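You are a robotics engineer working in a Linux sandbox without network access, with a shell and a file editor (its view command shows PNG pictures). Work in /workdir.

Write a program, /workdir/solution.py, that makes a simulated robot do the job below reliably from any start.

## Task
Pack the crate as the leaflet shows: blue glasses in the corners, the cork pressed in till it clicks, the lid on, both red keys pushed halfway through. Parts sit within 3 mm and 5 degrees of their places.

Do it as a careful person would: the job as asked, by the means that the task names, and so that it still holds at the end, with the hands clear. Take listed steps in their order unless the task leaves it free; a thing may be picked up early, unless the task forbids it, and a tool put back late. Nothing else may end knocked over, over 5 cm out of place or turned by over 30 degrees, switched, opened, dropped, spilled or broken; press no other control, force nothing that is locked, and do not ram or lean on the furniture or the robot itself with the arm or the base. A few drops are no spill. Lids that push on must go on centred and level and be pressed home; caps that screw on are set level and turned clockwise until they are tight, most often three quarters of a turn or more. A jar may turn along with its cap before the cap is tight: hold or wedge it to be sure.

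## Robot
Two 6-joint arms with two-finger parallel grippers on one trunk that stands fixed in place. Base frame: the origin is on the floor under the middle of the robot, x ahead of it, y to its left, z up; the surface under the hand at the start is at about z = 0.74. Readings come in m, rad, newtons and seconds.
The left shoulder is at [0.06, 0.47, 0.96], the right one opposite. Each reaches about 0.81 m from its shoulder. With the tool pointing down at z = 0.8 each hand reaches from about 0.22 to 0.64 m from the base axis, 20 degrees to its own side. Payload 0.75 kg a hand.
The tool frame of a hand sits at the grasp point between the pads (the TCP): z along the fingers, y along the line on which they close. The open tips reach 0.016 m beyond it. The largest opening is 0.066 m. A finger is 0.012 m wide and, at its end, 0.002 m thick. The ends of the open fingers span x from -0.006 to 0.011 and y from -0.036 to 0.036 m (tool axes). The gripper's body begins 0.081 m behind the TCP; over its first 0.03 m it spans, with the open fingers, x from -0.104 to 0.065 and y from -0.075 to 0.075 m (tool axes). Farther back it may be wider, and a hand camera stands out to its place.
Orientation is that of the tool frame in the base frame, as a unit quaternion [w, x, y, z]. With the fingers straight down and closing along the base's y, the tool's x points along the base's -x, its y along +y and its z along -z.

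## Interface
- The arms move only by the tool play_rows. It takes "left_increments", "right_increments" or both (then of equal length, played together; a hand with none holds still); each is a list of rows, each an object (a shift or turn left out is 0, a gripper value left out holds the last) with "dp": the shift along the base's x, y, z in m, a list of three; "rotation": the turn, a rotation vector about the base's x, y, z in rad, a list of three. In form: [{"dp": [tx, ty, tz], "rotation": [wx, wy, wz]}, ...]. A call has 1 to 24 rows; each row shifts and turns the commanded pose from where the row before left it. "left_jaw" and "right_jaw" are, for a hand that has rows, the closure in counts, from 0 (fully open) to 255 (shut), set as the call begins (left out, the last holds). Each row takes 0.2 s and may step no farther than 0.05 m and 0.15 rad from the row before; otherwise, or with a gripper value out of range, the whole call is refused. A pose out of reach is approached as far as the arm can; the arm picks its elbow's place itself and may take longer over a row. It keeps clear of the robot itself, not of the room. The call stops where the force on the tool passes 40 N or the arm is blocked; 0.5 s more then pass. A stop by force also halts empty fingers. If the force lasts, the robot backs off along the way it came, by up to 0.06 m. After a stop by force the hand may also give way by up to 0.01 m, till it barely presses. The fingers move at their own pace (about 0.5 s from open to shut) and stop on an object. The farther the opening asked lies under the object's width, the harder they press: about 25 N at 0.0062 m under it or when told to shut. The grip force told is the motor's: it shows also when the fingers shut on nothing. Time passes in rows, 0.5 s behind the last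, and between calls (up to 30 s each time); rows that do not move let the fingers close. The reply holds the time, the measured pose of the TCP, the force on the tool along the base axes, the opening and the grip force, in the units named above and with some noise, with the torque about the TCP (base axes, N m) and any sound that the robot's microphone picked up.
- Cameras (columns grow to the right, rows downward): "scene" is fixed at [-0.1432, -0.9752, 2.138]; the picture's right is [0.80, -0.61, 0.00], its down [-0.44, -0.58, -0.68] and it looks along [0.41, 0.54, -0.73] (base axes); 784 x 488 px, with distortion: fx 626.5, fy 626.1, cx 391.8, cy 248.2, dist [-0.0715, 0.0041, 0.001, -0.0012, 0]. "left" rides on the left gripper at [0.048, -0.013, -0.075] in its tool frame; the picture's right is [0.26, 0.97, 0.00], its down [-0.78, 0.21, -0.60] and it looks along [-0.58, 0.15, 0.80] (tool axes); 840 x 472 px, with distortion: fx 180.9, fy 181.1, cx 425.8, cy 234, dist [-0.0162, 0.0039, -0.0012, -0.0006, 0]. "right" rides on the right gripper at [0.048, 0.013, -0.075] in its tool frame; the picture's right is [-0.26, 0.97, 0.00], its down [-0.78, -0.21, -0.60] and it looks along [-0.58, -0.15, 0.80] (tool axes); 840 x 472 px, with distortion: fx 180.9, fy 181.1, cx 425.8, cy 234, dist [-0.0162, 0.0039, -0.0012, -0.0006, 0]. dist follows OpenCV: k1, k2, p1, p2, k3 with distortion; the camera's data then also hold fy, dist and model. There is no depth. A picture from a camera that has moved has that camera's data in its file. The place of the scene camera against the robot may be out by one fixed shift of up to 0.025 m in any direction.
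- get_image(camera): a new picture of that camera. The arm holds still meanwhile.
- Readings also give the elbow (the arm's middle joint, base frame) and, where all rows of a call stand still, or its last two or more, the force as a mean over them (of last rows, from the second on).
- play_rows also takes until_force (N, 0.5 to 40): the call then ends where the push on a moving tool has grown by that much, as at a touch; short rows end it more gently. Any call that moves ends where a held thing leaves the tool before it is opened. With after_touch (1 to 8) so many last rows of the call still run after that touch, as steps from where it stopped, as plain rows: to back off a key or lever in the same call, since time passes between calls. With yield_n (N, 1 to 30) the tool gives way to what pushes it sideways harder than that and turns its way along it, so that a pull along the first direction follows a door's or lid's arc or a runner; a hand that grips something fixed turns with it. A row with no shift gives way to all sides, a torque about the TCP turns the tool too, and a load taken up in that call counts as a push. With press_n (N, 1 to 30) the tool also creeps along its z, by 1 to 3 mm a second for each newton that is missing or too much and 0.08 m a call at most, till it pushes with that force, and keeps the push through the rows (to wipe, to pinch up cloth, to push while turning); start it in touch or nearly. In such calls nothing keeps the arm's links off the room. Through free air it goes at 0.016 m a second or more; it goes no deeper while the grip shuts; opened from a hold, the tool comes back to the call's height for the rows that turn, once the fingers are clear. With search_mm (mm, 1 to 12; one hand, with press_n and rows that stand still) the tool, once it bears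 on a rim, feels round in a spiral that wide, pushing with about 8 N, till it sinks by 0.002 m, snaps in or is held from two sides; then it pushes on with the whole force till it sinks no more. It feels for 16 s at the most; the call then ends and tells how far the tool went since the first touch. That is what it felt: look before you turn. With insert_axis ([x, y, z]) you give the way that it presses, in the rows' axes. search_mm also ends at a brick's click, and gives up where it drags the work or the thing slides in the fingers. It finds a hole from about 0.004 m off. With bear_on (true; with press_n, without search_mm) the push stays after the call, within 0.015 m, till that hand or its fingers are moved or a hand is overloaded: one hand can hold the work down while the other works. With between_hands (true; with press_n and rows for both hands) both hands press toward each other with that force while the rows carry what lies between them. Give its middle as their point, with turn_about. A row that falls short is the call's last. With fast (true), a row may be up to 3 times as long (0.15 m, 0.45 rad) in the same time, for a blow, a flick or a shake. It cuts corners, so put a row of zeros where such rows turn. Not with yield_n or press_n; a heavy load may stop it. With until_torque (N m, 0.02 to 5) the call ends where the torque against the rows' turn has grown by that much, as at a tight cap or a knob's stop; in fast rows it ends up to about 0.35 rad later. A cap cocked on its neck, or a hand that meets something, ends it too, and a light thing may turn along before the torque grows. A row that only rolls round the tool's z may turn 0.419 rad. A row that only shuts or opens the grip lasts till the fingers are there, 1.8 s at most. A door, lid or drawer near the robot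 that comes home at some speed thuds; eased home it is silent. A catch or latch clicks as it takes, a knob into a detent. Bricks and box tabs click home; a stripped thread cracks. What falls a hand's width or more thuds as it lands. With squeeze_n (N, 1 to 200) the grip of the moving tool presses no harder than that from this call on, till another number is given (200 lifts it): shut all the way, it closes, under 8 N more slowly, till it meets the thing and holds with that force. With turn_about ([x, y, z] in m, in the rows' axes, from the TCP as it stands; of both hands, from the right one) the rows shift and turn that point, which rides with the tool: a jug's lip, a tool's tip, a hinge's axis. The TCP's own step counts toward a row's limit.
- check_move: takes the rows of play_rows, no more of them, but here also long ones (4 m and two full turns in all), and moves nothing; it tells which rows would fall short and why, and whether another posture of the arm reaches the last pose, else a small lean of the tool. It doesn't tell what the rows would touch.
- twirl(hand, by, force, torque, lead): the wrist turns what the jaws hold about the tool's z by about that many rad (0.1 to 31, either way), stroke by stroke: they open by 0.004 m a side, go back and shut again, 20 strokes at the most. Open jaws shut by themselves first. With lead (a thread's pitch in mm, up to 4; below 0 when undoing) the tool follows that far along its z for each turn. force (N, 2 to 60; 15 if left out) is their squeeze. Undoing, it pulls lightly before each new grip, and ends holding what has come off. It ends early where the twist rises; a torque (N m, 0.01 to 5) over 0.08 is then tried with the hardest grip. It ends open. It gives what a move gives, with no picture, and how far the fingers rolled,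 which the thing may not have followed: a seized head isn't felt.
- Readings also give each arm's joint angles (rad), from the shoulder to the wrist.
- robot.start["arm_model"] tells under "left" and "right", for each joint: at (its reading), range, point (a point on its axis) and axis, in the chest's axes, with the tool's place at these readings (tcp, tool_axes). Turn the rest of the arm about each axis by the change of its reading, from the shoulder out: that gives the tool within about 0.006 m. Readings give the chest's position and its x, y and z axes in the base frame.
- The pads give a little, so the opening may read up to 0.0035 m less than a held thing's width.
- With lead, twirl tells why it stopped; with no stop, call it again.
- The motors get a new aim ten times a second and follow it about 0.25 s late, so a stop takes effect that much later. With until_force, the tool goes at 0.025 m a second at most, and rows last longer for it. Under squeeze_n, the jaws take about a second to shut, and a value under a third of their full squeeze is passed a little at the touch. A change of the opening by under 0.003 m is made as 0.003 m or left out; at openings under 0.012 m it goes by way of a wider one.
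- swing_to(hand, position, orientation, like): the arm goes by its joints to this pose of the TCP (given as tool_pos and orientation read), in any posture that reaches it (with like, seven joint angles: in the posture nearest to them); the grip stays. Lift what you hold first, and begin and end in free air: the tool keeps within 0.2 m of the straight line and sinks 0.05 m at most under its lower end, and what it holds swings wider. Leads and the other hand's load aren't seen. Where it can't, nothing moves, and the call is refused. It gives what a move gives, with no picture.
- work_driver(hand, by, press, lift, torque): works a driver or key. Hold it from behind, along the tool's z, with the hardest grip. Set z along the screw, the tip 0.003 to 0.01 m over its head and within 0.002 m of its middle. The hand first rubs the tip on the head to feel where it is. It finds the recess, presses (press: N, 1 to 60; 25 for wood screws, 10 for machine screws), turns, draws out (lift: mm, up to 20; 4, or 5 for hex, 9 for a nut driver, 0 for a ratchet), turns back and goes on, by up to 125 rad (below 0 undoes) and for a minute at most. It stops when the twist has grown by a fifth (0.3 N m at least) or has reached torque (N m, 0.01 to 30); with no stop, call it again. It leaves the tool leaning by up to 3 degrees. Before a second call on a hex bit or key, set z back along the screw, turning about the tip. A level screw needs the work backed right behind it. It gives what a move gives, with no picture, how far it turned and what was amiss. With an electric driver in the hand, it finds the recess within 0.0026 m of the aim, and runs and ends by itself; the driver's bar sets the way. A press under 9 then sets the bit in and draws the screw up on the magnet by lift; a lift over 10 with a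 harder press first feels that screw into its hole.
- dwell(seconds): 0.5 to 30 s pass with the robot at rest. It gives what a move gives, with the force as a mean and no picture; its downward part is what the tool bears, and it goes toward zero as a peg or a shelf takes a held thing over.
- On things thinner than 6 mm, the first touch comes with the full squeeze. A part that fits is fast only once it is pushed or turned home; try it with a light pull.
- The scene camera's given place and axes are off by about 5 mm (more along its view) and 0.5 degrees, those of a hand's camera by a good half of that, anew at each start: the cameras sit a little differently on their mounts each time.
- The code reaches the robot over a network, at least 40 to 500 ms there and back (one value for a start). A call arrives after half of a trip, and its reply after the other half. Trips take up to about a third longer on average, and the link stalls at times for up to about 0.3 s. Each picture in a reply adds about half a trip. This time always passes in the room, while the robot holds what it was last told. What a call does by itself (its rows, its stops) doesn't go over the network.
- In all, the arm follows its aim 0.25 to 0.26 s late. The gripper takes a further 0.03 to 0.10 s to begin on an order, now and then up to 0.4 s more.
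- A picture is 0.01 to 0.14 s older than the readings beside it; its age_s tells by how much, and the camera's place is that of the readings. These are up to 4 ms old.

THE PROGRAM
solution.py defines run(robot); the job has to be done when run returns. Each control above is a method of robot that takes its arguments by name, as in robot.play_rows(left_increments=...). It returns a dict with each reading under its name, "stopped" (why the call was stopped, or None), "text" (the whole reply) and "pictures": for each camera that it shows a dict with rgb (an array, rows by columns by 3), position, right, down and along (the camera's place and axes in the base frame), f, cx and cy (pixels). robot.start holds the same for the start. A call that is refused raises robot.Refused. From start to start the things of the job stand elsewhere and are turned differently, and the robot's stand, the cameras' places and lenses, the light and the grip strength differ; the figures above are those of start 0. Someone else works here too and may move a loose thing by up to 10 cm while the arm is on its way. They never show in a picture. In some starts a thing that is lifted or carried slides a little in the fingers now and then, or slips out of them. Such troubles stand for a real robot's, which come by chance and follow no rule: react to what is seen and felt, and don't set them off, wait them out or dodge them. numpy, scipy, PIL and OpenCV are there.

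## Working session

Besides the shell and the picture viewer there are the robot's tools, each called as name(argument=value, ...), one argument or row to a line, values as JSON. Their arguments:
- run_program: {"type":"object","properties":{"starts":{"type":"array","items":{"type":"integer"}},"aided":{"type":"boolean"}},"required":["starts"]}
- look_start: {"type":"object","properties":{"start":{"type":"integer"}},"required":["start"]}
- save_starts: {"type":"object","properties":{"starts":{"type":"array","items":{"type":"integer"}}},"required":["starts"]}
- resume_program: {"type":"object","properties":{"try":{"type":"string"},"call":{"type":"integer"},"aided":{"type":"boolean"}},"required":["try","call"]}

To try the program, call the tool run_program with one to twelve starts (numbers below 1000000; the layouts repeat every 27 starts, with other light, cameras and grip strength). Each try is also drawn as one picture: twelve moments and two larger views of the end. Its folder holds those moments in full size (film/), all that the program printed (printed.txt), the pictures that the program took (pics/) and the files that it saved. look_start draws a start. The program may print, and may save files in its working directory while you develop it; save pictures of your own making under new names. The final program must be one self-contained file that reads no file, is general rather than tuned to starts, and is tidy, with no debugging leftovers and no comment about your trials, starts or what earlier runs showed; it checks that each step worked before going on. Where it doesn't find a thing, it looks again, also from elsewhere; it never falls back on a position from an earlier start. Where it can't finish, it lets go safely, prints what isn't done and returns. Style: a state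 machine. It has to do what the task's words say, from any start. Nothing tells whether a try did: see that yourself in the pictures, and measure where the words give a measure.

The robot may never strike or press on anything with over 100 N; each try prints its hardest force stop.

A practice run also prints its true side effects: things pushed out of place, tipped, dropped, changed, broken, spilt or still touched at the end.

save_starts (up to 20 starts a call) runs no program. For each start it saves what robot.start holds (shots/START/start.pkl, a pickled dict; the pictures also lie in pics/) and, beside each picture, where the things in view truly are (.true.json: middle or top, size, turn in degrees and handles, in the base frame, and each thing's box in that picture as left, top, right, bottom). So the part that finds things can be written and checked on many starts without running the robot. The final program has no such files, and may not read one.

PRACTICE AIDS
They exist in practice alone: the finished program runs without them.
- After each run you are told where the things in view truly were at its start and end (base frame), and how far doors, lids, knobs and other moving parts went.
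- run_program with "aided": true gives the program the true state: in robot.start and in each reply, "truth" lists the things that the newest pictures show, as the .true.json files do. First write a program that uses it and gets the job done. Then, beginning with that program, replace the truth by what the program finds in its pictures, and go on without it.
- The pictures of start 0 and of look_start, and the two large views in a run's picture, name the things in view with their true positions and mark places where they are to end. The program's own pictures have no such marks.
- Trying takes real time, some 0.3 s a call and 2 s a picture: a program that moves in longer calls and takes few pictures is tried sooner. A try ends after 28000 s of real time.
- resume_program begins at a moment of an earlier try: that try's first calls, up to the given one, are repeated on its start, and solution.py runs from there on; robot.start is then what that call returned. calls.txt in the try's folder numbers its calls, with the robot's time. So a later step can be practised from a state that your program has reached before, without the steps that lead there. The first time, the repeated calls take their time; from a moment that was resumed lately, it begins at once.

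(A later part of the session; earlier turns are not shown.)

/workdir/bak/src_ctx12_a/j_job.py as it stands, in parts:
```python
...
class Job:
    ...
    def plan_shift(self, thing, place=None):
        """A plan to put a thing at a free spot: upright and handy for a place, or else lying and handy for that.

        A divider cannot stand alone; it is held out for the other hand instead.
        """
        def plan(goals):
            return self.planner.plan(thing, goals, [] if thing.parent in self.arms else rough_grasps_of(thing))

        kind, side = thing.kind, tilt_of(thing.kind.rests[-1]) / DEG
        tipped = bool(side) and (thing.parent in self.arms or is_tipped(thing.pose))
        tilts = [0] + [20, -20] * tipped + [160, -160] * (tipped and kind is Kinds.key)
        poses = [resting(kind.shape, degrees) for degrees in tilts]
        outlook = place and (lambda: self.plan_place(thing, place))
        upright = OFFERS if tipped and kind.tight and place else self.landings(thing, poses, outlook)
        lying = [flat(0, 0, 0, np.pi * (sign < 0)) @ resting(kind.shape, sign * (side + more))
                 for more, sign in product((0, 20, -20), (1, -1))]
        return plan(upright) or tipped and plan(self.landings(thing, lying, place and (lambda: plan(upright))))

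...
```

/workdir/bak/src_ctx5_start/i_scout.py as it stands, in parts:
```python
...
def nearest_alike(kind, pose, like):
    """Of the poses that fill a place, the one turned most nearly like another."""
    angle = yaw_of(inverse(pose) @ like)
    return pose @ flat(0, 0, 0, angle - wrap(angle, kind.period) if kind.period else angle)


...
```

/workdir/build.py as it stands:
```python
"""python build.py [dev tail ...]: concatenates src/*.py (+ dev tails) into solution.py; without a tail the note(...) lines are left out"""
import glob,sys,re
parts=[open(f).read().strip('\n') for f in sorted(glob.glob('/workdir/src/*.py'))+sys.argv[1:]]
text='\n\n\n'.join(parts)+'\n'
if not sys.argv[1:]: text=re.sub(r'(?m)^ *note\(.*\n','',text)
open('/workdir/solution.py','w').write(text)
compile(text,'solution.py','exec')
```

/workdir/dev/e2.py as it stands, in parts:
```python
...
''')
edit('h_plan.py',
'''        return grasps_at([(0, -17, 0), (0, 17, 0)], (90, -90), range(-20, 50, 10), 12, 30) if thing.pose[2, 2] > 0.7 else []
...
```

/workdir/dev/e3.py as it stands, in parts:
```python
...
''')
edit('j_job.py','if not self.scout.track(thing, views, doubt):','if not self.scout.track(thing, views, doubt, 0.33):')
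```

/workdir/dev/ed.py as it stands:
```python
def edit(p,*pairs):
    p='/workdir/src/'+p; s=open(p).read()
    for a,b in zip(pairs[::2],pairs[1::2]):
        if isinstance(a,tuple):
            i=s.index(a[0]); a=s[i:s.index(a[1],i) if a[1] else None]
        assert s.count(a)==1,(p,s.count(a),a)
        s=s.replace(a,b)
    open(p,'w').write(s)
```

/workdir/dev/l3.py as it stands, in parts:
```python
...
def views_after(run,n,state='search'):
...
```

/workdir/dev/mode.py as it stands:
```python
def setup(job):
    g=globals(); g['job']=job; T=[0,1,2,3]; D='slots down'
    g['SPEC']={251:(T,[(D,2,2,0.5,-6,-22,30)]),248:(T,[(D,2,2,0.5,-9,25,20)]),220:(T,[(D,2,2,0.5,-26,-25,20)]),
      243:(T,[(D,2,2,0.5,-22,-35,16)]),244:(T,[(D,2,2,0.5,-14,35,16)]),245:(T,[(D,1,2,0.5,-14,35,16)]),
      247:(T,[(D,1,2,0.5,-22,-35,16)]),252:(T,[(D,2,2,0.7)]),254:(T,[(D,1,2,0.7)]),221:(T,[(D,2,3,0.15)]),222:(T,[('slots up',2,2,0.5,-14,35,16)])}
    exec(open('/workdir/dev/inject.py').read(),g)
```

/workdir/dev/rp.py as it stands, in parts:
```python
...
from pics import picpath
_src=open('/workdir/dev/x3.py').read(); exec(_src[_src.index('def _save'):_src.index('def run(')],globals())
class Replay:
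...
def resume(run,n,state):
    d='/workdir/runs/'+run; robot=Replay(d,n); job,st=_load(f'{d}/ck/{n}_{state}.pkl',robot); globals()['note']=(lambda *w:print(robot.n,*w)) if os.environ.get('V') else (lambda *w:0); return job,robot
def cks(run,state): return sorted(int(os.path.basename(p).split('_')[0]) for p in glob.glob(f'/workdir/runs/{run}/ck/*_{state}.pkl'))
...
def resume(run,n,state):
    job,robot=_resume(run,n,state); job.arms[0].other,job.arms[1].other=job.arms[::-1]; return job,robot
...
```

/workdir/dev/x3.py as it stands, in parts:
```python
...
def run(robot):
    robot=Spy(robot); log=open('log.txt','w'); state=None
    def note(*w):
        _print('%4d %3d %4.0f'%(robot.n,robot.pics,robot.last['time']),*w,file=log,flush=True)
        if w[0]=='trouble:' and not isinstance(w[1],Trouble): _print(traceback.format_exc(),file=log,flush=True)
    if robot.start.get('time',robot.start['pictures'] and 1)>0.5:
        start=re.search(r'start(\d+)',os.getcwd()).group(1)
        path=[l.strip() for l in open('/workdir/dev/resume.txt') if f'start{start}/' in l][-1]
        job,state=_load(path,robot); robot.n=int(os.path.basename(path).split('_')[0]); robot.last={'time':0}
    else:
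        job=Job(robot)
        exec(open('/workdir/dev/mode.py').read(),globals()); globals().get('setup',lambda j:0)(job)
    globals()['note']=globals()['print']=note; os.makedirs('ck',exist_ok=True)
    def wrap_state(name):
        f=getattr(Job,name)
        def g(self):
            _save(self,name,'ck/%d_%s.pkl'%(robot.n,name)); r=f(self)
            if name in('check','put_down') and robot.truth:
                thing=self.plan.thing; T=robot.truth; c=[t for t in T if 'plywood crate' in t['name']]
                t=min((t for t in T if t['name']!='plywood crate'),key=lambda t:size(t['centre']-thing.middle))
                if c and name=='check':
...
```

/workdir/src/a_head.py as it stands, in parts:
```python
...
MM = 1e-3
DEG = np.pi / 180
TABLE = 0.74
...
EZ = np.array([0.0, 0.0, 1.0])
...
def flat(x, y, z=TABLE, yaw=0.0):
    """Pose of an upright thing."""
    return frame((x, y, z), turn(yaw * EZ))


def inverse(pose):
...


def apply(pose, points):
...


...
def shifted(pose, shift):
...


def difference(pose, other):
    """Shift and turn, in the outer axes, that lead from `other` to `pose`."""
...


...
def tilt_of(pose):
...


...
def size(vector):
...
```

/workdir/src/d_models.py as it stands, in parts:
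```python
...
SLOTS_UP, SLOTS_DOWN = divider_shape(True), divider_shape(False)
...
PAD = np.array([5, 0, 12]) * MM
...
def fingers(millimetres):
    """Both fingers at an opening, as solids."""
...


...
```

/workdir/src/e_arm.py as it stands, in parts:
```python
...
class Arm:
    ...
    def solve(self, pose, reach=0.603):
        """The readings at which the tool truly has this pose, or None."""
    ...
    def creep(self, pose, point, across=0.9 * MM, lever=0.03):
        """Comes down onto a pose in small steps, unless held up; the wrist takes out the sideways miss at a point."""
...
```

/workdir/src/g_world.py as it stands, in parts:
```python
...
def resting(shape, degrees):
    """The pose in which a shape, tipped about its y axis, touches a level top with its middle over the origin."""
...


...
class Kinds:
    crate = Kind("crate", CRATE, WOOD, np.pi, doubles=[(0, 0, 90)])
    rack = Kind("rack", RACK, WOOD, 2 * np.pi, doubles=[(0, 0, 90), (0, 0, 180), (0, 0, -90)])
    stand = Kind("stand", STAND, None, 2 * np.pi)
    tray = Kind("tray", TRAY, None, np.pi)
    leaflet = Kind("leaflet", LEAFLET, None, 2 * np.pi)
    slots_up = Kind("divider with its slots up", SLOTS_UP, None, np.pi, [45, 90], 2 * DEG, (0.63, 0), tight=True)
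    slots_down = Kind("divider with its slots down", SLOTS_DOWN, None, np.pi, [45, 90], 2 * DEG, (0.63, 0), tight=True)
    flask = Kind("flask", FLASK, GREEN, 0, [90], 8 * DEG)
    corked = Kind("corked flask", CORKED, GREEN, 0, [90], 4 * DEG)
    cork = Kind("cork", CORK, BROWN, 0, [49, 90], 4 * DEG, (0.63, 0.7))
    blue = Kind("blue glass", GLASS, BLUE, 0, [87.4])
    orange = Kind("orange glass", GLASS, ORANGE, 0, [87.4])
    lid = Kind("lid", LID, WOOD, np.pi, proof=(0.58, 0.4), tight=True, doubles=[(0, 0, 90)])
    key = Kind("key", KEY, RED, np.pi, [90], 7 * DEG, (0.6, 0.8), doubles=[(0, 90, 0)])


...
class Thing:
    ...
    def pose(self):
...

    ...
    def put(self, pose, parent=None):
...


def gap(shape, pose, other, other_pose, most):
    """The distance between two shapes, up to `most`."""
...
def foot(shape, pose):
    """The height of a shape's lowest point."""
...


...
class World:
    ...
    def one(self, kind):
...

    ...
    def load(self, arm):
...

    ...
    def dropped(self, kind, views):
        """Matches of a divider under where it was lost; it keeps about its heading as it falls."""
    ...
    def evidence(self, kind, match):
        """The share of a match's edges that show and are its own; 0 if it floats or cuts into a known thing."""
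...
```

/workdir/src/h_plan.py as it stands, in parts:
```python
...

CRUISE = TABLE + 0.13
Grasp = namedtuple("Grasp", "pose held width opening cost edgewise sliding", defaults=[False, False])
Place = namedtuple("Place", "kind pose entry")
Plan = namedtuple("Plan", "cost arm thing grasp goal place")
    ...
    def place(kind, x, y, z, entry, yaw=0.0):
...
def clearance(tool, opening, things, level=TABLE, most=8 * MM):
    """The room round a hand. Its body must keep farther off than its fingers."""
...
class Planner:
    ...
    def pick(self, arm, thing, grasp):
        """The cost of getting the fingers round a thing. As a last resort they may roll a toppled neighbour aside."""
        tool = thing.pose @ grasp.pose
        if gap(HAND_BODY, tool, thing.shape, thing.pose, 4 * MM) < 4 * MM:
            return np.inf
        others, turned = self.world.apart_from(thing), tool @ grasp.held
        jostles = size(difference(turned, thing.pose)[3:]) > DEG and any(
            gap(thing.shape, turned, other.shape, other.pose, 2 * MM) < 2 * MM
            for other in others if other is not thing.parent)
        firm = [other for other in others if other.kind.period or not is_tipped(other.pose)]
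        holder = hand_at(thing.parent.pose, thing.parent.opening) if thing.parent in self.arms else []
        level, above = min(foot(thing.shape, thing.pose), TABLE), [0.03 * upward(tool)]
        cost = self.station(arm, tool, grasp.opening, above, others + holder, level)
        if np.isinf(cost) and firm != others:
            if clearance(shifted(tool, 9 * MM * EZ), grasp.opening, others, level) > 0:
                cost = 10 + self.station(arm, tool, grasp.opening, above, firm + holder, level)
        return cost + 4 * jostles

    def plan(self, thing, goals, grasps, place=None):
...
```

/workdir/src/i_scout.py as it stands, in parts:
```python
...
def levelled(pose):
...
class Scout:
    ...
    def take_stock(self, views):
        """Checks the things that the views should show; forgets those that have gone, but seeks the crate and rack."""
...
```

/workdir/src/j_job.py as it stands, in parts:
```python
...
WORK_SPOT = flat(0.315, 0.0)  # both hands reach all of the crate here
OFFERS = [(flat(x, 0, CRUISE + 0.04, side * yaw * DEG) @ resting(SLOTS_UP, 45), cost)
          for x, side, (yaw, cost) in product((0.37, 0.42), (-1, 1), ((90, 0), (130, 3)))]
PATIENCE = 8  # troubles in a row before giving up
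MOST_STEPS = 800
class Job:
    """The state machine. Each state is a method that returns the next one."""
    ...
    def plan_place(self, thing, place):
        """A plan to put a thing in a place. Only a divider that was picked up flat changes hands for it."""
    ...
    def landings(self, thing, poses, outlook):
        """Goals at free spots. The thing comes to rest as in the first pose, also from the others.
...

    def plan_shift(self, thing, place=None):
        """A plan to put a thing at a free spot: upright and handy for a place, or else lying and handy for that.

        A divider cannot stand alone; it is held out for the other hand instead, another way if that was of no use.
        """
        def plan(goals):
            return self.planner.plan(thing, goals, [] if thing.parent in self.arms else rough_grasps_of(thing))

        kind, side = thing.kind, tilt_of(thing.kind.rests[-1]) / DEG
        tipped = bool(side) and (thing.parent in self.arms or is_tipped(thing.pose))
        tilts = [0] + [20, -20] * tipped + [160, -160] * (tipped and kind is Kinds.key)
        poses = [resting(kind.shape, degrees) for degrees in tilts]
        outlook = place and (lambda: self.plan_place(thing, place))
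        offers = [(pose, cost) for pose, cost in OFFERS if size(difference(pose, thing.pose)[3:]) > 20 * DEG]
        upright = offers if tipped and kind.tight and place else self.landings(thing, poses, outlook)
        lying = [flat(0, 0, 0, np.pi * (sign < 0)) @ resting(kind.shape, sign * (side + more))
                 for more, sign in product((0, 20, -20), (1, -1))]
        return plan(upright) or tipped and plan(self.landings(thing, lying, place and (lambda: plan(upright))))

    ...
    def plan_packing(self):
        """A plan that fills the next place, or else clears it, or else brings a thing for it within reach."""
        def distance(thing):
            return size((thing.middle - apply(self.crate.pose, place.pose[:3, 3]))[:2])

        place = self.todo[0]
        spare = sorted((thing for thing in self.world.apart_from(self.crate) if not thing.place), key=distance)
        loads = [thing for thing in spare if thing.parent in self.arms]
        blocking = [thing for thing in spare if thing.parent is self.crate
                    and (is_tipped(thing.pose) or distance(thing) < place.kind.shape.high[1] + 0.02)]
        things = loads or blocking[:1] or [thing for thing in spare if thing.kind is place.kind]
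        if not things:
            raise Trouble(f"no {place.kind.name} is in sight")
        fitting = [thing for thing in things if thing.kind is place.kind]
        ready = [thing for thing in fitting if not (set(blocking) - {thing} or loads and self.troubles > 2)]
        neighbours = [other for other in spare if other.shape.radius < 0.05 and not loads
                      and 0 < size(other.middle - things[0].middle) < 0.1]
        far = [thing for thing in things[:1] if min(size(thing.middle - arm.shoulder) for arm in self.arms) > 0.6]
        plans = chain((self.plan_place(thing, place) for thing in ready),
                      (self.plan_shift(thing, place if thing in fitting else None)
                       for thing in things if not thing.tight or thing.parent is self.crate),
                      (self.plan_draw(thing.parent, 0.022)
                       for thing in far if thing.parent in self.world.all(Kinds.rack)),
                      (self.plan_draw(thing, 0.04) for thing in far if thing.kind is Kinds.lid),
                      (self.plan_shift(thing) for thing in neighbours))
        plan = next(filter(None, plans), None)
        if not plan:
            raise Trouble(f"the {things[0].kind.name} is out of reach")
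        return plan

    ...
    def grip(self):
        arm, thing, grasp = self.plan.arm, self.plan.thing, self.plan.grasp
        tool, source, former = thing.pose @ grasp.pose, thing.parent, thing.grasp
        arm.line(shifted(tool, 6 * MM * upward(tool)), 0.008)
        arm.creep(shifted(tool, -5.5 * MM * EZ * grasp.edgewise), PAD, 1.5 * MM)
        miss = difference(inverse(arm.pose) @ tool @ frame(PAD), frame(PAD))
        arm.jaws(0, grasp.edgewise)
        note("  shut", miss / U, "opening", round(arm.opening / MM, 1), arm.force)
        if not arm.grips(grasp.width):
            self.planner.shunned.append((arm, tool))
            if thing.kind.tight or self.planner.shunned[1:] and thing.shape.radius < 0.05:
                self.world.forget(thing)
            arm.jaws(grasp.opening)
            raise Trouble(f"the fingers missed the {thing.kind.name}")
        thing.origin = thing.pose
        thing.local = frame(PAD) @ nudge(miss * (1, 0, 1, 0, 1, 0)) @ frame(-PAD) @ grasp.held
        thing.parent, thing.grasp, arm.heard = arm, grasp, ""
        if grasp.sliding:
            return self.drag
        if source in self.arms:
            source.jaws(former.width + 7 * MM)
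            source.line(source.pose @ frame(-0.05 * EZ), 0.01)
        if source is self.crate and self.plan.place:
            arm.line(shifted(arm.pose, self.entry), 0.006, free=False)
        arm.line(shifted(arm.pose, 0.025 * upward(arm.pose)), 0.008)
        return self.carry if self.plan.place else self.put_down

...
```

```bash
cd /workdir/dev; cat > e_42.py <<'E'
from ed import edit
edit('j_job.py',
'''OFFERS = [(flat(x, 0, CRUISE + 0.04, side * yaw * DEG) @ resting(SLOTS_UP, 45), cost)
          for x, side, (yaw, cost) in product((0.37, 0.42), (-1, 1), ((90, 0), (130, 3)))]
''',
'''OFFERS = [(flat(x, side * y, CRUISE + 0.04, -side * yaw * DEG) @ resting(SLOTS_UP, 45), cost)
          for x, y, yaw, cost in ((0.37, 0, 90, 0), (0.42, 0, 90, 0), (0.42, 0.06, 125, 3)) for side in (-1, 1)]
''',
'''        arm.creep(shifted(tool, -5.5 * MM * EZ * grasp.edgewise), PAD, 1.5 * MM)
''',
'''        arm.creep(shifted(tool, -FEEL * EZ * grasp.edgewise), PAD, 1.5 * MM)
''')
edit('h_plan.py',
'''CRUISE = TABLE + 0.13
''','''CRUISE = TABLE + 0.13
FEEL = 5.5 * MM  # how much lower the fingers feel for the ground beside a divider that lies flat
''',
'''        return cost + 4 * jostles
''',
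'''        snags = grasp.edgewise and clearance(shifted(tool, -FEEL * EZ), grasp.width, others, level - FEEL) <= 0
        return cost + 4 * jostles + 6 * snags
''')
E
python e_42.py; python - <<'E'
s=open('/workdir/dev/x3.py').read()
s=s.replace("""        path=[l.strip() for l in open('/workdir/dev/resume.txt') if f'start{start}/' in l][-1]
""","""        def when(p):
            n=os.path.basename(p).split('_')[0]
            return [float(l.split()[1]) for l in open(p.split('/ck/')[0]+'/calls.txt') if l.split()[:1]==[n]][0]
        path=min([l.strip() for l in open('/workdir/dev/resume.txt') if f'start{start}/' in l],key=lambda p:abs(when(p)-robot.start['time']))
""")
s=s.replace("""robot.last={'time':0}
""","""robot.last={'time':0}
        if os.path.exists('/workdir/dev/rest.txt'):
            _rest=int(open('/workdir/dev/rest.txt').read()); _choose=Job.choose
            Job.choose=lambda self: self.finish if len(self.todo)<=_rest else _choose(self)
""")
open('/workdir/dev/x3.py','w').write(s)
E
cd ..; python build.py dev/x3.py; ls runs/030_start251/ck | grep -E '^(19|20)'; ls runs/031_start251/ck | grep -E '^(21|22)'; ls runs/031_start254/ck | grep -E '^(28|19|20)'
cd dev; cat > k9.py <<'E'
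from l3 import *
import sys
for run,n in (('031_start251',224),('031_start254',281),('031_start220',226),('030_start248',202),('029_start220',60),('029_start243',60),('029_start244',60),('029_start245',60),('029_start247',105),('029_start254',60)):
  for m in [k for k in cks(run,'choose') if k>=n]:
    job,robot=resume(run,m,'choose'); w=job.world
    try:
      p=job.plan_packing(); tool=p.thing.pose@p.grasp.pose
      if p.grasp.edgewise: print(run,m,p.thing.middle/MM,round(p.cost,1),p.arm.hand,'opening',p.grasp.opening/MM,'along',apply(p.grasp.pose,PAD)/MM,p.goal[:3,3]/MM); break
    except Trouble as e: pass
E
timeout 500 python k9.py
```

```text
192_carry.pkl
197_recover.pkl
199_search.pkl
205_choose.pkl
210_carry.pkl
215_recover.pkl
217_search.pkl
224_choose.pkl
191_carry.pkl
194_recover.pkl
195_search.pkl
202_choose.pkl
205_choose.pkl
281_choose.pkl
031_start251 224 [614.1 291.6 765. ] 0.7 left opening 56.0 along [ -4.5 -44.   21. ] [420.   14.8 911.1]
031_start254 281 [564.4 314.8 765.2] 3.8 left opening 56.0 along [ -5.4 -44.   21. ] [420.   14.8 911.1]
031_start220 226 [578.  287.9 765.4] 3.4 left opening 56.0 along [ -4.5 -44.   21. ] [420.   14.8 911.1]
030_start248 202 [569.  311.7 765.9] 5.6 left opening 56.0 along [ -4.5 -81.   21. ] [420.   14.8 911.1]
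029_start243 121 [488.6 329.  763.1] 5.0 left opening 56.0 along [-4.5 81.  21. ] [370.   14.8 911.1]
029_start244 121 [494.6 308.4 749.7] 29.8 left opening 49.0 along [ -7.7 -81.   21. ] [428.5  72.2 911.1]
029_start245 126 [486.6 305.1 759.6] 0.9 left opening 56.0 along [ -4.5 -44.   21. ] [420.   14.8 911.1]
029_start254 156 [501.1 303.2 749.2] 12.9 left opening 56.0 along [-4.5 81.  21. ] [370.   14.8 911.1]
```

```bash
cd /workdir; grep -n "^def gap" -A16 src/b_shape.py; grep -n "^def fingers" -B2 -A22 src/d_models.py; cd dev; cat > k11.py <<'E'
from l3 import *
job,robot=resume('031_start251',224,'choose'); w=job.world; p=job.plan_packing(); tool=p.thing.pose@p.grasp.pose; r=w.one(Kinds.rack)
print(r.pose[:3,3]/MM,r.pose[:3,2]*100,apply(inverse(r.pose),p.thing.middle)/MM,apply(tool,PAD)/MM)
for d in (0,3,5.5,8):
  print(d,[round(gap(fingers(o),shifted(tool,-d*MM*EZ),r.shape,r.pose,.01)/MM,1) for o in (42,46,50,56)],foot(fingers(42),shifted(tool,-d*MM*EZ))/MM)
E
python k11.py
```

```text
127-
128-@lru_cache(maxsize=None)
129:def fingers(millimetres):
130-    """Both fingers at an opening, as solids."""
131-    return Shape(both_fingers(BLADE, millimetres * MM) + both_fingers(KNUCKLE, millimetres * MM))
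132-
133-
134-def marked_fingers(opening):
135-    """Both fingers at an opening, with the marks by which the camera's mounting is measured."""
136-    solids = both_fingers(KNUCKLE * (0.95, 1, 1), opening)
137-    solids += both_fingers(box((-17, 19), (8.6, 25), (-70, -60)), opening)
138-    return Shape(solids, np.concatenate(both_fingers(finger_marks(), opening)))
[544.  293.1 740. ] [  0.   0. 100.] [-70.1  -1.9  25. ] [616.4 335.6 769.4]
0 [10.0, 10.0, 10.0, 10.0] 765.4494807537394
3 [10.0, 10.0, 10.0, 10.0] 762.4494807537394
5.5 [10.0, 10.0, 10.0, 10.0] 759.9494807537394
8 [np.float64(9.4), np.float64(9.4), np.float64(9.4), np.float64(9.2)] 757.4494807537394
```

```bash
cd /workdir; grep -n "def take_stock" -A40 src/i_scout.py; grep -n "rack\b.*Kind(" src/g_world.py; grep -E "rack" runs/031_start251/log.txt | head -8 | cut -c1-150; cd dev; cat > k11.py <<'E'
from l3 import *
run='031_start251'
for n in cks(run,'choose'):
  job,robot=resume(run,n,'choose'); r=job.world.one(Kinds.rack)
  print(n,r.pose[:3,3]/MM,round(np.degrees(np.arctan2(r.pose[1,0],r.pose[0,0]))),end=' | ')
E
python k11.py
```

```text
143:    def take_stock(self, views):
144-        """Checks the things that the views should show; forgets those that have gone, but seeks the crate and rack."""
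145-        def in_sight(thing):
146-            others = self.world.apart_from(*self.world.whole(thing)[0])
147-            return any(size(thing.middle - view.pose[:3, 3]) < 0.36
148-                       and shown(view, thing.shape, thing.pose, others) > 0.4 for view in views)
149-
150-        loose = [thing for thing in self.world.apart_from(*self.world.all(Kinds.stand, Kinds.tray, Kinds.leaflet))
151-                 if not (thing.place or thing.tight or thing.parent in self.arms)]
152-        gone = [thing for thing in loose if in_sight(thing) and not self.track(thing, views, 1.5)]
153-        for thing in gone:
154-            if thing.kind not in (Kinds.crate, Kinds.rack):
155-                self.world.forget(thing)
156-        for thing in self.world.all(Kinds.crate, Kinds.rack):
157-            if thing in gone:
158-                self.refind(thing, views)
159-
160-    def find_missing(self, places, views):
161-        """Looks for a thing for each place that has none yet."""
162-        chart, crate, rack = Chart(views), self.world.one(Kinds.crate), self.world.one(Kinds.rack)
163-        for kind, count in self.world.missing(places).items():
164-            hints = [crate.pose @ places[0].pose] if places[0].kind is kind else []
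165-            hints += [rack.pose @ slot for other, slot in RACKED if other is kind]
166-            matches = [self.world.match(kind, hint, views, kind.spread, self.world.things) for hint in hints]
167-            if kind in (Kinds.slots_up, Kinds.slots_down) and kind in self.world.lost:
168-                matches += self.world.dropped(kind, views)
169-            self.enter(kind, places, matches, hints)
170-            if kind in self.world.missing(places):
171-                tries = count + 4 + 2 * self.effort
172-                self.enter(kind, places, self.world.candidates(kind, chart, views, tries, self.world.things))
173-        if not self.world.all(Kinds.tray):
174-            self.find_tray()
175-
176-    def find_fallen(self, places, views):
177-        """Looks for missing things in any pose: on the table, and on top of the crate."""
178-        top = LID_TOP if any(lid.place for lid in self.world.all(Kinds.lid)) else WALL_TOP
179-        charts = [Chart(views, TABLE + (ground + 16) * MM) for ground in (0, top) if self.world.missing(places)]
180-        for kind, count in self.world.missing(places).items():
181-            tries = count + 2 + self.effort
182-            matches = [match for chart in charts for match in self.world.fallen(kind, chart, views, tries)]
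183-            self.enter(kind, places, matches)
63:    rack = Kind("rack", RACK, WOOD, 2 * np.pi, doubles=[(0, 0, 90), (0, 0, 180), (0, 0, -90)])
  38  17   85 refind rack [70.0 70.0 69.8 45.2 44.9] [549.4 292.8 737.9]
  41  18  113   track crate 0.75 tint 0.8 381 [-0.3 0.1 -0.1 0.0 0.0 0.0]
  43  19  115   track crate 0.71 tint 0.84 726 [0.1 0.2 0.5 0.2 0.1 0.1]
  54  20  136   track crate 0.74 tint 0.98 390 [-1.0 -0.3 -0.4 0.1 0.1 0.1]
  84  32  194   track crate 0.72 tint 0.98 988 [0.1 -0.3 -0.1 -0.1 0.1 -0.1]
  84  32  194   track rack 0.75 tint 0.97 1576 [-0.6 -0.1 -1.8 0.0 -0.5 -0.1]
  84  32  194   track lid 0.79 tint 0.97 471 [0.4 -0.0 -0.3 -0.2 0.0 -0.1]
  84  32  194   track blue glass 0.67 0.45 tint 0.88 256 [-0.1 -0.1 -0.4 -0.1 0.3 -0.0]
38 [549.4 292.8 740. ] -2 | 84 [548.8 292.7 738.2] -2 | 119 [548.1 292.8 740.4] -2 | 157 [546.1 293.  740.3] -2 | 194 [545.2 293.5 740.8] -2 | 224 [544.  293.1 740. ] 177 | 261 [551.2 292.6 740. ] 178 | 267 [551.2 292.6 740. ] 178 | 298 [540.3 292.8 739.9] -3 | 318 [541.4 293.2 737.4] -3 | 348 [540.4 292.4 738.4] -3 | 369 [540.4 292.4 738.4] -3 | 398 [539.7 292.9 739.4] -3 | 
```

```bash
cd /workdir; grep -n "def refind" -A28 src/i_scout.py; grep -E "refind rack" runs/03[01]_*/log.txt runs/02[3-9]_*/log.txt | awk '{print $1,$7,$8,$9,$10,$11}' | cut -c6-70 | awk '$2+0<65 || 1' | sed 's/\[//' | awk '{ if ($2+0 < 68) print }' | head -30; python - <<'E'
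import cv2,glob
P=sorted(glob.glob('/workdir/runs/031_start251/pics/*.png'))
print([p.split('/')[-1] for p in P if 225<int(p.split('/')[-1][:3])<270])
E
```

```text
116:    def refind(self, thing, views):
117-        """Searches the views for the crate or the rack, with what sits in it."""
118-        group, kind = self.world.whole(thing)
119-        others = [other for other in self.world.apart_from(thing) if other.parent is not thing]
120-        level = 16 if thing.kind is Kinds.rack else LID_TOP if group[-1].kind is Kinds.lid else WALL_TOP
121-        matches = self.world.candidates(kind, Chart(views, TABLE + level * MM), views, 3, others)
122-        note("refind", kind.name, np.array([m.support * 100 for m in matches[:5]]), matches and matches[0].pose[:3, 3] / MM)
123-        if matches and matches[0].support > 0.56:
124-            thing.put(nearest_alike(kind, levelled(matches[0].pose), thing.pose))
125-            return True
126-        return False
127-
128-    def enter(self, kind, places, matches, hints=()):
129-        """Enters convincing matches as things, as long as the places lack some. Less will do at a hinted pose."""
130-        need = max(kind.proof[0] - min(0.03 * self.effort, 0.1), 0.42)
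131-        for match in sorted(matches, key=merit, reverse=True):
132-            middle = apply(match.pose, kind.shape.middle)
133-            known = [thing for thing in self.world.things if thing.kind not in (Kinds.rack, Kinds.tray)]
134-            expected = any(size(apply(hint, kind.shape.middle) - middle) < 6 * MM for hint in hints)
135-            if (kind in self.world.missing(places) and match.support > need - 0.1 and kind.tinted(match)
136-                    and all(thing.shape.distance(apply(inverse(thing.pose), [middle]))[0] > 3 * MM for thing in known)
137-                    and self.world.evidence(kind, match) > (0.4 if expected else need)):
138-                thing = self.world.add(kind, match.pose)
139-                thing.put(squared(kind, match.pose), self.world.under(middle))
140-                thing.astray = not expected
141-                note("found", kind.name, round(match.support, 2), round(match.tint, 2), middle / MM, round(tilt_of(match.pose) / DEG), expected)
142-
143-    def take_stock(self, views):
144-        """Checks the things that the views should show; forgets those that have gone, but seeks the crate and rack."""
031_start220/log.txt: 50.2 50.2 50.2 48.1 48.0]
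031_start251/log.txt: 61.2 61.0 60.9 39.5 39.5]
031_start251/log.txt: 55.3 55.2 55.1 48.4 48.4]
031_start251/log.txt: 57.6 50.5 50.0 49.5 49.5]
031_start251/log.txt: 57.8 57.8 57.7 55.3 55.2]
031_start251/log.txt: 55.4 55.4 55.3 41.4 40.7]
031_start254/log.txt: 56.9 56.8 56.8 52.0 44.5]
023_start196/log.txt: 65.5 65.4 65.3 40.1 39.0]
024_start195/log.txt: 60.0 59.8 59.8 39.0 33.7]
024_start202/log.txt: 67.1 67.0 67.0 60.6 47.4]
024_start213/log.txt: 64.3 64.2 64.0 40.9 38.1]
029_start251/log.txt: 59.8 59.4 46.1 45.5 45.3]
029_start251/log.txt: 54.5 54.4 54.3 51.2 51.2]
029_start251/log.txt: 61.7 58.2 54.2 54.2 54.2]
['226_left.png', '227_right.png', '235_left.png', '238_left.png', '256_left.png', '258_left.png', '263_left.png', '265_left.png']
```

```bash
cd /workdir; python - <<'E'
import cv2,numpy as np
d='/workdir/runs/031_start251/pics/'
T=[cv2.imread(d+n) for n in ('226_left.png','227_right.png','235_left.png','238_left.png')]
T=[(255*(t/255.)**.75).astype(np.uint8) for t in T]
cv2.imwrite('/workdir/v/a.png',np.vstack([np.hstack(T[:2]),np.hstack(T[2:])]))
E
grep -n "get_image" runs/031_start251/calls.txt | sed -n '63,70p'; ls runs/031_start251/pics/*.png | sed -n '60,75p' | xargs -n1 basename | tr '\n' ' '
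```

```text
202:202 399.9 s get_image
204:204 402.1 s get_image
221:221 432.0 s get_image
223:223 435.6 s get_image
227:227 455.4 s get_image
229:229 457.7 s get_image
241:241 478.4 s get_image
243:243 481.8 s get_image
212_left.png 213_right.png 220_left.png 221_right.png 226_left.png 227_right.png 235_left.png 238_left.png 256_left.png 258_left.png 263_left.png 265_left.png 278_left.png 280_left.png 283_left.png 286_left.png 
```

View /workdir/v/a.png

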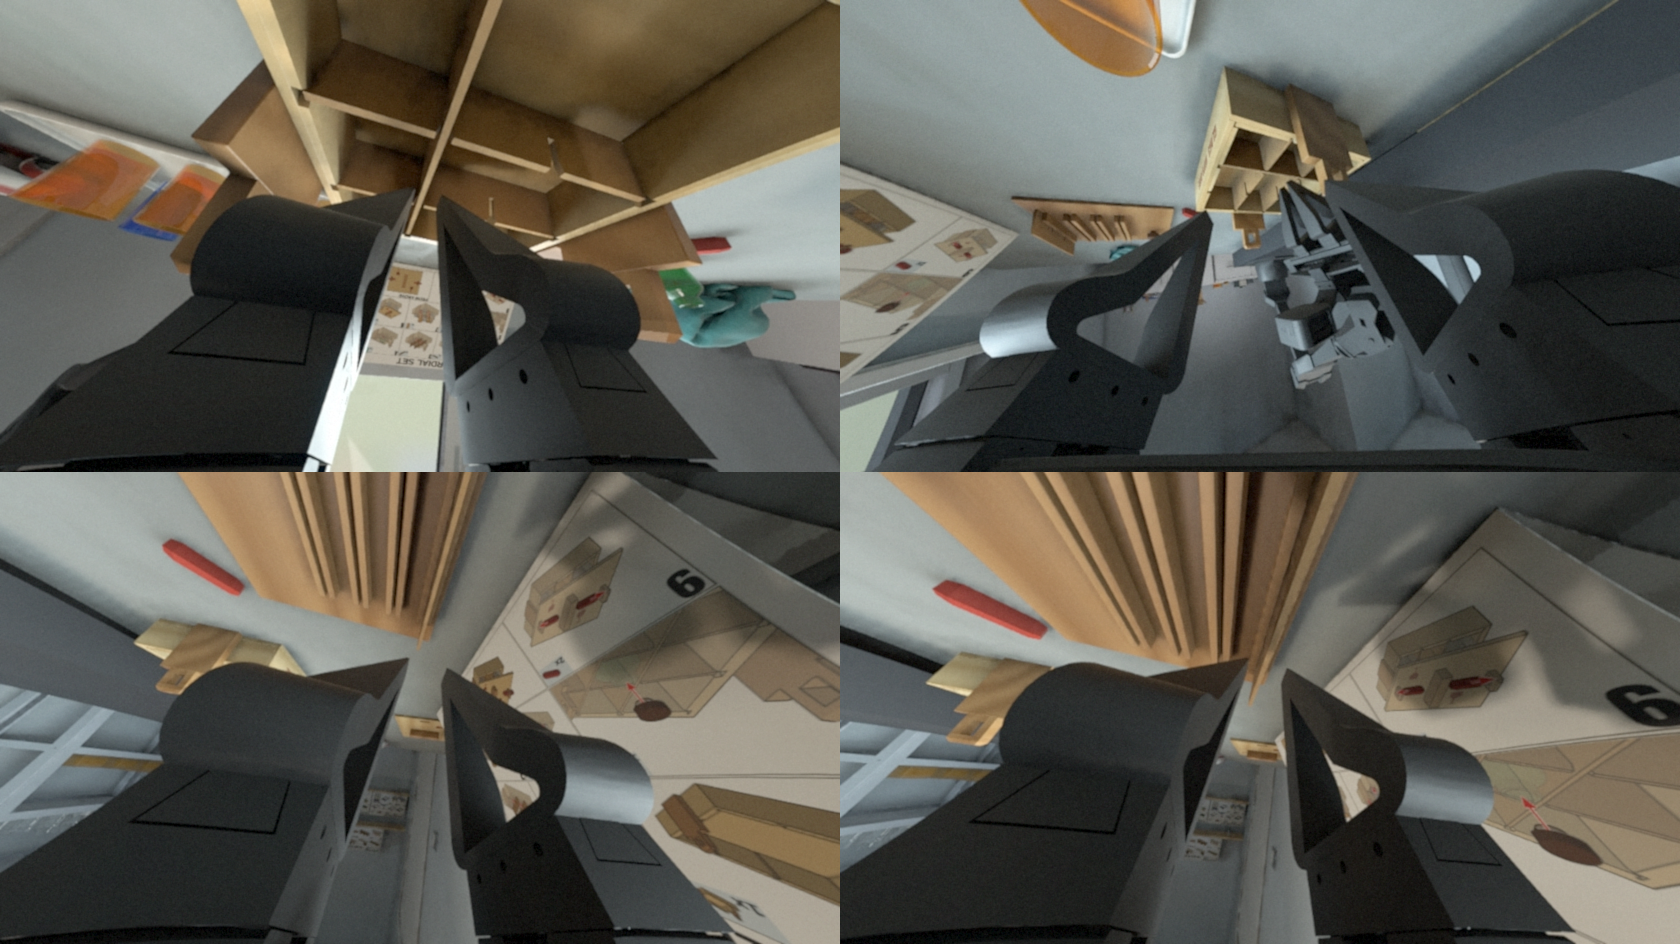

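```bash
cd /workdir; python - <<'E'
import cv2,numpy as np
d='/workdir/runs/031_start251/pics/'
T=[cv2.imread(d+n) for n in ('256_left.png','258_left.png')]
T=[(255*(t/255.)**.75).astype(np.uint8) for t in T]
cv2.imwrite('/workdir/v/a.png',np.hstack(T[:2]))
E
```

```text
(no output)
```

View /workdir/v/a.png

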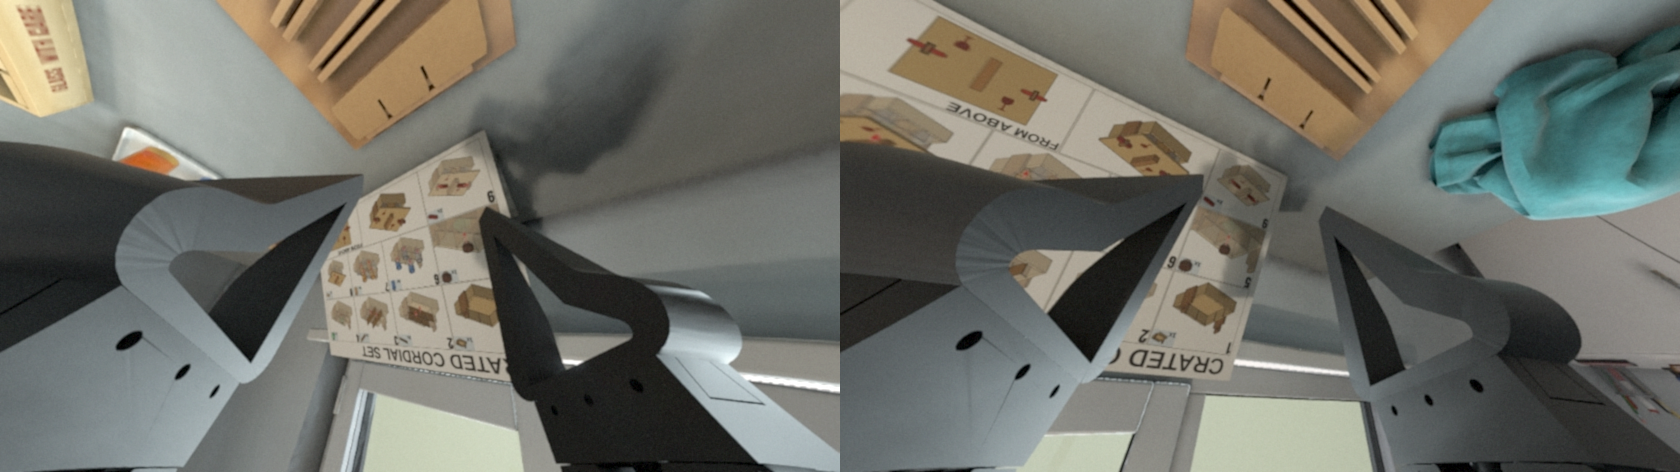

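```bash
cd /workdir/dev; cat > e_43.py <<'E'
from ed import edit
edit('i_scout.py',
'''            thing.put(nearest_alike(kind, levelled(matches[0].pose), thing.pose))
            return True
''',
'''            pose = nearest_alike(kind, levelled(matches[0].pose), thing.pose)
            misled = not group[1:] and pose[:3, 0] @ thing.pose[:3, 0] < 0  # by something that lies over the rails
            thing.put(pose @ flat(0, 0, 0, np.pi * misled))
            return True
''')
E
python e_43.py; cd ..; python build.py dev/x3.py; : > dev/mode.py; echo 13 > dev/rest.txt
printf '%s\n' /workdir/runs/030_start251/ck/197_recover.pkl /workdir/runs/031_start251/ck/215_recover.pkl /workdir/runs/031_start254/ck/281_choose.pkl > dev/resume.txt; sed -n '196,198p' runs/030_start251/calls.txt
```

```text
196 373.9 s play_rows
197 375.8 s play_rows
198 377.4 s play_rows
```

resume_program(
  try="030_start251",
  call=197,
)

```text
start 251: the program ran to its end; ended at 466 s after 46 calls; force stops 0; side effects: none; picture: runs/032_start251/film.png
truly, at the start (base frame, m): plywood crate middle [0.464, 0.066, 0.798], turned -92.0 degrees; crate lid middle [0.714, -0.23, 0.757], turned -79.0 degrees; card divider middle [0.532, 0.298, 0.769], turned -92.0 degrees; card divider middle [0.566, 0.297, 0.769], turned -92.0 degrees; card divider middle [0.6, 0.296, 0.769], turned -92.0 degrees; card divider middle [0.634, 0.295, 0.769], turned -92.0 degrees; green flask middle [0.423, 0.391, 0.773], turned 162.0 degrees; red lid key middle [0.361, 0.302, 0.748], turned 149.0 degrees; red lid key middle [0.392, 0.212, 0.748], turned 141.0 degrees; blue cordial glass middle [0.537, -0.132, 0.779], turned 84.0 degrees; blue cordial glass middle [0.531, -0.197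, 0.779], turned 84.0 degrees; blue cordial glass middle [0.524, -0.263, 0.779], turned 84.0 degrees; blue cordial glass middle [0.517, -0.328, 0.779], turned 84.0 degrees; orange cordial glass middle [0.472, -0.125, 0.779], turned 84.0 degrees; orange cordial glass middle [0.465, -0.191, 0.779], turned 84.0 degrees; orange cordial glass middle [0.458, -0.256, 0.779], turned 84.0 degrees
truly, at the end (base frame, m):
```

resume_program(
  try="031_start251",
  call=215,
)

```text
start 251: the program ran to its end; ended at 735 s after 109 calls; force stops 0; side effects: none; picture: runs/033_start251/film.png
truly, at the start (base frame, m): plywood crate middle [0.464, 0.066, 0.798], turned -92.0 degrees; crate lid middle [0.714, -0.23, 0.757], turned -79.0 degrees; card divider middle [0.532, 0.298, 0.769], turned -92.0 degrees; card divider middle [0.566, 0.297, 0.769], turned -92.0 degrees; card divider middle [0.6, 0.296, 0.769], turned -92.0 degrees; card divider middle [0.634, 0.295, 0.769], turned -92.0 degrees; green flask middle [0.423, 0.391, 0.773], turned 162.0 degrees; red lid key middle [0.361, 0.302, 0.748], turned 149.0 degrees; red lid key middle [0.392, 0.212, 0.748], turned 141.0 degrees; blue cordial glass middle [0.537, -0.132, 0.779], turned 84.0 degrees; blue cordial glass middle [0.531, -0.197, 0.779], turned 84.0 degrees; blue cordial glass middle [0.524, -0.263, 0.779], turned 84.0 degrees; blue cordial glass middle [0.517, -0.328, 0.779], turned 84.0 degrees; orange cordial glass middle [0.472, -0.125, 0.779], turned 84.0 degrees; orange cordial glass middle [0.465, -0.191, 0.779], turned 84.0 degrees; orange cordial glass middle [0.458, -0.256, 0.779], turned 84.0 degrees
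truly, at the end (base frame, m): plywood crate middle [0.315, 0.004, 0.798], turned -90.0 degrees; crate lid middle [0.714, -0.23, 0.757], turned -79.0 degrees; card divider middle [0.343, 0.004, 0.769], turned -90.0 degrees; card divider middle [0.288, 0.003, 0.769], turned -90.0 degrees; card divider middle [0.608, 0.296, 0.764], turned -92.0 degrees; green flask middle [0.419, 0.393, 0.773], turned 163.0 degrees; red lid key middle [0.361, 0.302, 0.748], turned 149.0 degrees; red lid key middle [0.392, 0.212, 0.748], turned 141.0 degrees; blue cordial glass middle [0.537, -0.132, 0.779], turned 84.0 degrees; blue cordial glass middle [0.531, -0.197, 0.779], turned 84.0 degrees; blue cordial glass middle [0.524, -0.263, 0.779], turned 84.0 degrees; blue cordial glass middle [0.517, -0.328, 0.779], turned 84.0 degrees; orange cordial glass middle [0.472, -0.125, 0.779], turned 84.0 degrees; orange cordial glass middle [0.465, -0.191, 0.779], turned 84.0 degrees; orange cordial glass middle [0.458, -0.256, 0.779], turned 84.0 degrees; orange cordial glass middle [0.452, -0.322, 0.779], turned 84.0 degrees
```

```bash
cd /workdir; for r in 032 033; do echo == $r; grep -v "not done" runs/${r}_start251/log.txt | grep -vE "track (blue|orange|crate|lid|key|flask|cork|tray)|compare" | cut -c1-150 | sed 's/divider with its //' | head -40; done
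```

```text
== 032
 205   2  391   track rack 0.62 tint 0.98 760 [5.2 -0.2 -0.4 -0.6 0.1 0.1]
 205   2  391 found slots down 0.71 1.0 [616.4 290.8 767.0] 40 False
 205   2  391 take slots down left 12.5 [616.4 290.8 767.0] lean 33 stretch 0.515 to [318.4 27.1 747.5]
 208   3  406   track slots down 0.67 0.54 tint 1.0 90 [-0.7 0.3 -0.3 -0.1 -0.1 0.0]
 210   4  408   track slots down 0.68 0.6 tint 1.0 228 [1.1 0.6 0.2 1.0 -1.9 0.4]
 214   4  414   shut [1.0 -0.0 0.6 0.6 -0.3 -0.3] opening 4.4 [2.9 0.4 7.3]
 221   4  434   watcher True [414.1 -56.4 888.8] [-0.4 0.5 -0.8]
 228   8  440   brink [-0.1 -0.1 0.4 0.1 0.3 -0.1] [-0.2 -0.3 0.8]
 234  10  445   probe [0.2 0.2 1.6 0.1 0.2 -0.1] [0.3 0.4 1.9]
 235  10  448   seated [-1.1 -0.7 0.5 -0.1 -0.0 -0.2] [-0.3 -0.3 3.2] 1.9
 239  12  452   check0 slots down True [-0.1 -0.3 -0.0 0.1 -0.4 -0.2]
 239  12  452   check slots down True [-0.1 -0.3 -0.0 0.1 -0.4 -0.2]
 243  12  466 END cpu 12.034696633 MB 268
== 033
 225   2  438   track rack 0.4 tint 1.0 743 [-0.3 -0.3 0.1 -0.2 -0.2 -0.2]
 225   2  438 refind rack [61.5 61.4 61.2 39.9 39.9] [544.1 293.2 740.7]
 242  10  484   track rack 0.49 tint 1.0 1492 [-0.5 -0.1 -0.4 -0.1 -0.8 0.0]
 242  10  484 refind rack [49.0 48.8 48.7 46.8 46.8] [543.6 293.1 739.6]
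 242  10  484 trouble: no slots down is in sight
 262  18  552   track rack 0.61 tint 0.99 1413 [-0.6 -0.2 -1.8 0.0 -0.9 0.1]
 262  18  552 trouble: no slots down is in sight
 282  26  619   track rack 0.59 tint 1.0 1269 [-0.1 -0.4 -0.8 -0.4 0.0 -0.2]
 282  26  619 found slots down 0.71 1.0 [614.3 291.2 763.4] 92 False
 282  26  619 take slots down left 5.3 [614.3 291.2 763.4] lean 2 stretch 0.556 to [420.0 14.8 911.1]
 286  27  647   track slots down 0.72 0.61 tint 1.0 287 [-0.8 0.2 0.4 1.0 2.6 0.3]
 288  28  650   track slots down 0.72 0.62 tint 1.0 385 [0.2 0.2 -0.1 0.1 0.6 0.1]
 296  28  662   shut [-0.8 -0.5 -5.5 -0.2 -0.1 0.0] opening 41.4 [-1.2 0.1 3.2]
 319  28  724   down [1.9 0.5 -0.2 0.0 -0.4 0.3] 41.4 [-3.2 0.2 0.9]
 322  29  728   track slots down 0.83 0.68 tint 1.0 122 [-1.4 0.3 0.8 0.3 0.2 0.4]
 324  29  735 END cpu 100.358677371 MB 304
```

```bash
cd /workdir/dev; cat > e_44.py <<'E'
from ed import edit
edit('j_job.py',
'''OFFERS = [(flat(x, side * y, CRUISE + 0.04, -side * yaw * DEG) @ resting(SLOTS_UP, 45), cost)
          for x, y, yaw, cost in ((0.37, 0, 90, 0), (0.42, 0, 90, 0), (0.42, 0.06, 125, 3)) for side in (-1, 1)]
''','',
'''    def plan_shift(self, thing, place=None):
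''',
'''    def offers(self, thing, outlook):
        """Goals in the air for a divider that is to change hands; once it is held, `outlook` plans what follows."""
        goals, arm = [], thing.parent
        for x, y, yaw, side in product((0.37, 0.42, 0.47), (0, 0.06), (90, 110, 130), (-1, 1)):
            pose, cost = flat(x, side * y, CRUISE + 0.04, -side * yaw * DEG) @ resting(SLOTS_UP, 45), yaw / 20 + 20 * y
            if arm in self.arms:
                joints, arm.joints = arm.joints, arm.solve(pose @ inverse(thing.local))
                plan = arm.joints is not None and outlook()
                arm.joints, cost = joints, plan.cost if plan else 20
            goals.append((pose, cost))
        return goals

    def plan_shift(self, thing, place=None):
''',
'''        A divider cannot stand alone; it is held out for the other hand instead, another way if that was of no use.
''',
'''        A divider cannot stand alone; it is held out for the other hand instead.
''',
'''        offers = [(pose, cost) for pose, cost in OFFERS if size(difference(pose, thing.pose)[3:]) > 20 * DEG]
        upright = offers if tipped and kind.tight and place else self.landings(thing, poses, outlook)
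''',
'''        offered = tipped and kind.tight and place
        upright = self.offers(thing, outlook) if offered else self.landings(thing, poses, outlook)
''')
E
python e_44.py; cd ..; python build.py dev/x3.py; cd dev; cat > k8.py <<'E'
from l3 import *
for run,n in (('033_start251',298),('031_start254',304),('029_start251',262),('029_start248',275)):
  n=[k for k in cks(run,'choose') if k>=n][0]
  job,robot=resume(run,n,'choose'); w=job.world; h=job.arms[0]; t=w.load(h); t0=time.time()
  print(run,n,'held at',inverse(t.local)[:3,3]/MM,[round(c,1) for p,c in job.offers(t,lambda: job.plan_place(t,job.todo[0]))][1::2],time.time()-t0)
  p=job.plan_packing(); print('  ',p.cost,p.arm.hand,p.goal[:3,3]/MM,np.degrees(np.arctan2(p.goal[1,0],p.goal[0,0])),p.place is not None)
  h.joints=h.solve(p.goal@inverse(t.local))
  p=job.plan_packing(); print('  then',p.cost,p.arm.hand,p.goal[:3,3]/MM,p.place is not None)
E
python k8.py 2>&1 | sed 's/np.float64//g'
```

```text
033_start251 300 held at [-11.  -76.8  21. ] [20, 20, (9.7), (10.2), (9.3), (9.4), 20, 20, (9.4), 20, (9.2), (9.1), 20, (9.4), (9.1), 20, 20, (8.8)] 3.0509462356567383
   8.820103212527933 left [479.5  71.4 911.1] -130.0 False
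  then 8.820103212527933 left [479.5  71.4 911.1] False
031_start254 305 held at [-13.6 -39.2  21. ] [20, 20, (9.9), 20, (9.4), (9.6), 20, 20, (9.5), 20, (9.3), (9.2), 20, (9.5), (9.2), 20, (11.1), (8.9)] 2.685840606689453
   8.918393204623763 left [479.5  71.4 911.1] -130.0 False
  then 8.90951646498864 right [315.5  30.3 747.5] True
029_start251 262 held at [-13.4 -39.3  21. ] [20, 20, (9.7), (10.3), (9.3), (9.4), 20, 20, (9.4), 20, (9.2), (9.1), 20, (9.4), (9.1), 20, 20, (8.8)] 3.149721384048462
   8.820475686161494 left [479.5  71.4 911.1] -130.0 False
  then 8.820202867737414 right [318.   29.  747.7] True
029_start248 275 held at [-11.2 -38.3  21. ] [20, 20, (9.7), (10.0), (9.3), (9.4), 20, (9.5), (9.3), 20, (9.2), (9.0), 20, (9.3), (9.1), 20, (11.0), (8.8)] 2.238060474395752
   8.786544971091582 left [479.5  71.4 911.1] -130.0 False
  then 8.779392279204083 right [314.7  30.7 747.5] True
```

```bash
cd /workdir/dev; cat > e_45.py <<'E'
from ed import edit
edit('j_job.py',
'''        ready = [thing for thing in fitting if not (set(blocking) - {thing} or loads and self.troubles > 2)]
''',
'''        regrip = loads and self.troubles > 2 and not place.kind.tight
        ready = [thing for thing in fitting if not (regrip or set(blocking) - {thing})]
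''')
E
python e_45.py; cd ..; python build.py dev/x3.py; cd dev;  python k8.py 2>&1 | sed 's/np.float64//g' | grep then; cat > k12.py <<'E'
from l3 import *
import l3
for run,n in (('033_start251',217),):
    ns=cks(run,'search'); print(ns)
    for n in ns[:3]:
        job,robot,views=views_after(run,n); w=job.world; job.scout.effort=job.troubles
        job.scout.take_stock(views); r=w.one(Kinds.rack); print(n,len(views),'rack',r.pose[:3,3]/MM,r.pose[:3,0])
        k=Kinds.slots_down; print(' lost',w.lost[k][:3,3]/MM)
        for m in w.dropped(k,views): print('  ',round(m.support,2),round(w.evidence(k,m),2),apply(m.pose,k.shape.middle)/MM,round(tilt_of(m.pose)/DEG))
E
timeout 400 python k12.py 2>&1 | grep -v track | tail -30
```

```text
  then 8.820103212527933 right [318.   27.5 747.7] True
  then 8.90951646498864 right [315.5  30.3 747.5] True
  then 8.820202867737414 right [318.   29.  747.7] True
  then 8.779392279204083 right [314.7  30.7 747.5] True
[217, 242, 262]
217 10 rack [543.8 293.5 740.5] [ 1. -0.  0.]
 lost [627.5 291.6 767.6]
   0.67 0.59 [614.6 291.7 764.7] 95
   0.67 0.59 [614.6 291.6 764.7] 95
   0.67 0.59 [614.6 291.7 764.7] 95
   0.67 0.59 [614.6 291.6 764.7] 95
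   0.67 0.59 [614.6 291.6 764.7] 95
   0.67 0.6 [614.6 291.6 764.7] 95
242 8 rack [543.5 292.9 738.2] [ 1. -0.  0.]
 lost [627.5 291.6 767.6]
   0.72 0.45 [614.2 291.6 764.5] 89
   0.72 0.45 [614.2 291.6 764.5] 89
   0.72 0.45 [614.2 291.5 764.5] 89
   0.73 0.45 [614.2 291.5 764.5] 89
   0.74 0.44 [614.1 291.6 764.3] 90
   0.73 0.45 [614.1 291.6 764.3] 90
262 8 rack [543.4 292.5 737.4] [ 1. -0.  0.]
 lost [627.5 291.6 767.6]
   0.71 0.38 [613.8 291.3 763.8] 92
   0.71 0.38 [613.8 291.2 763.8] 92
   0.71 0.38 [613.9 291.3 763.8] 92
   0.71 0.38 [613.8 291.2 763.8] 92
   0.7 0.38 [613.9 291.3 763.8] 92
   0.71 0.69 [614.3 291.2 763.4] 92
```

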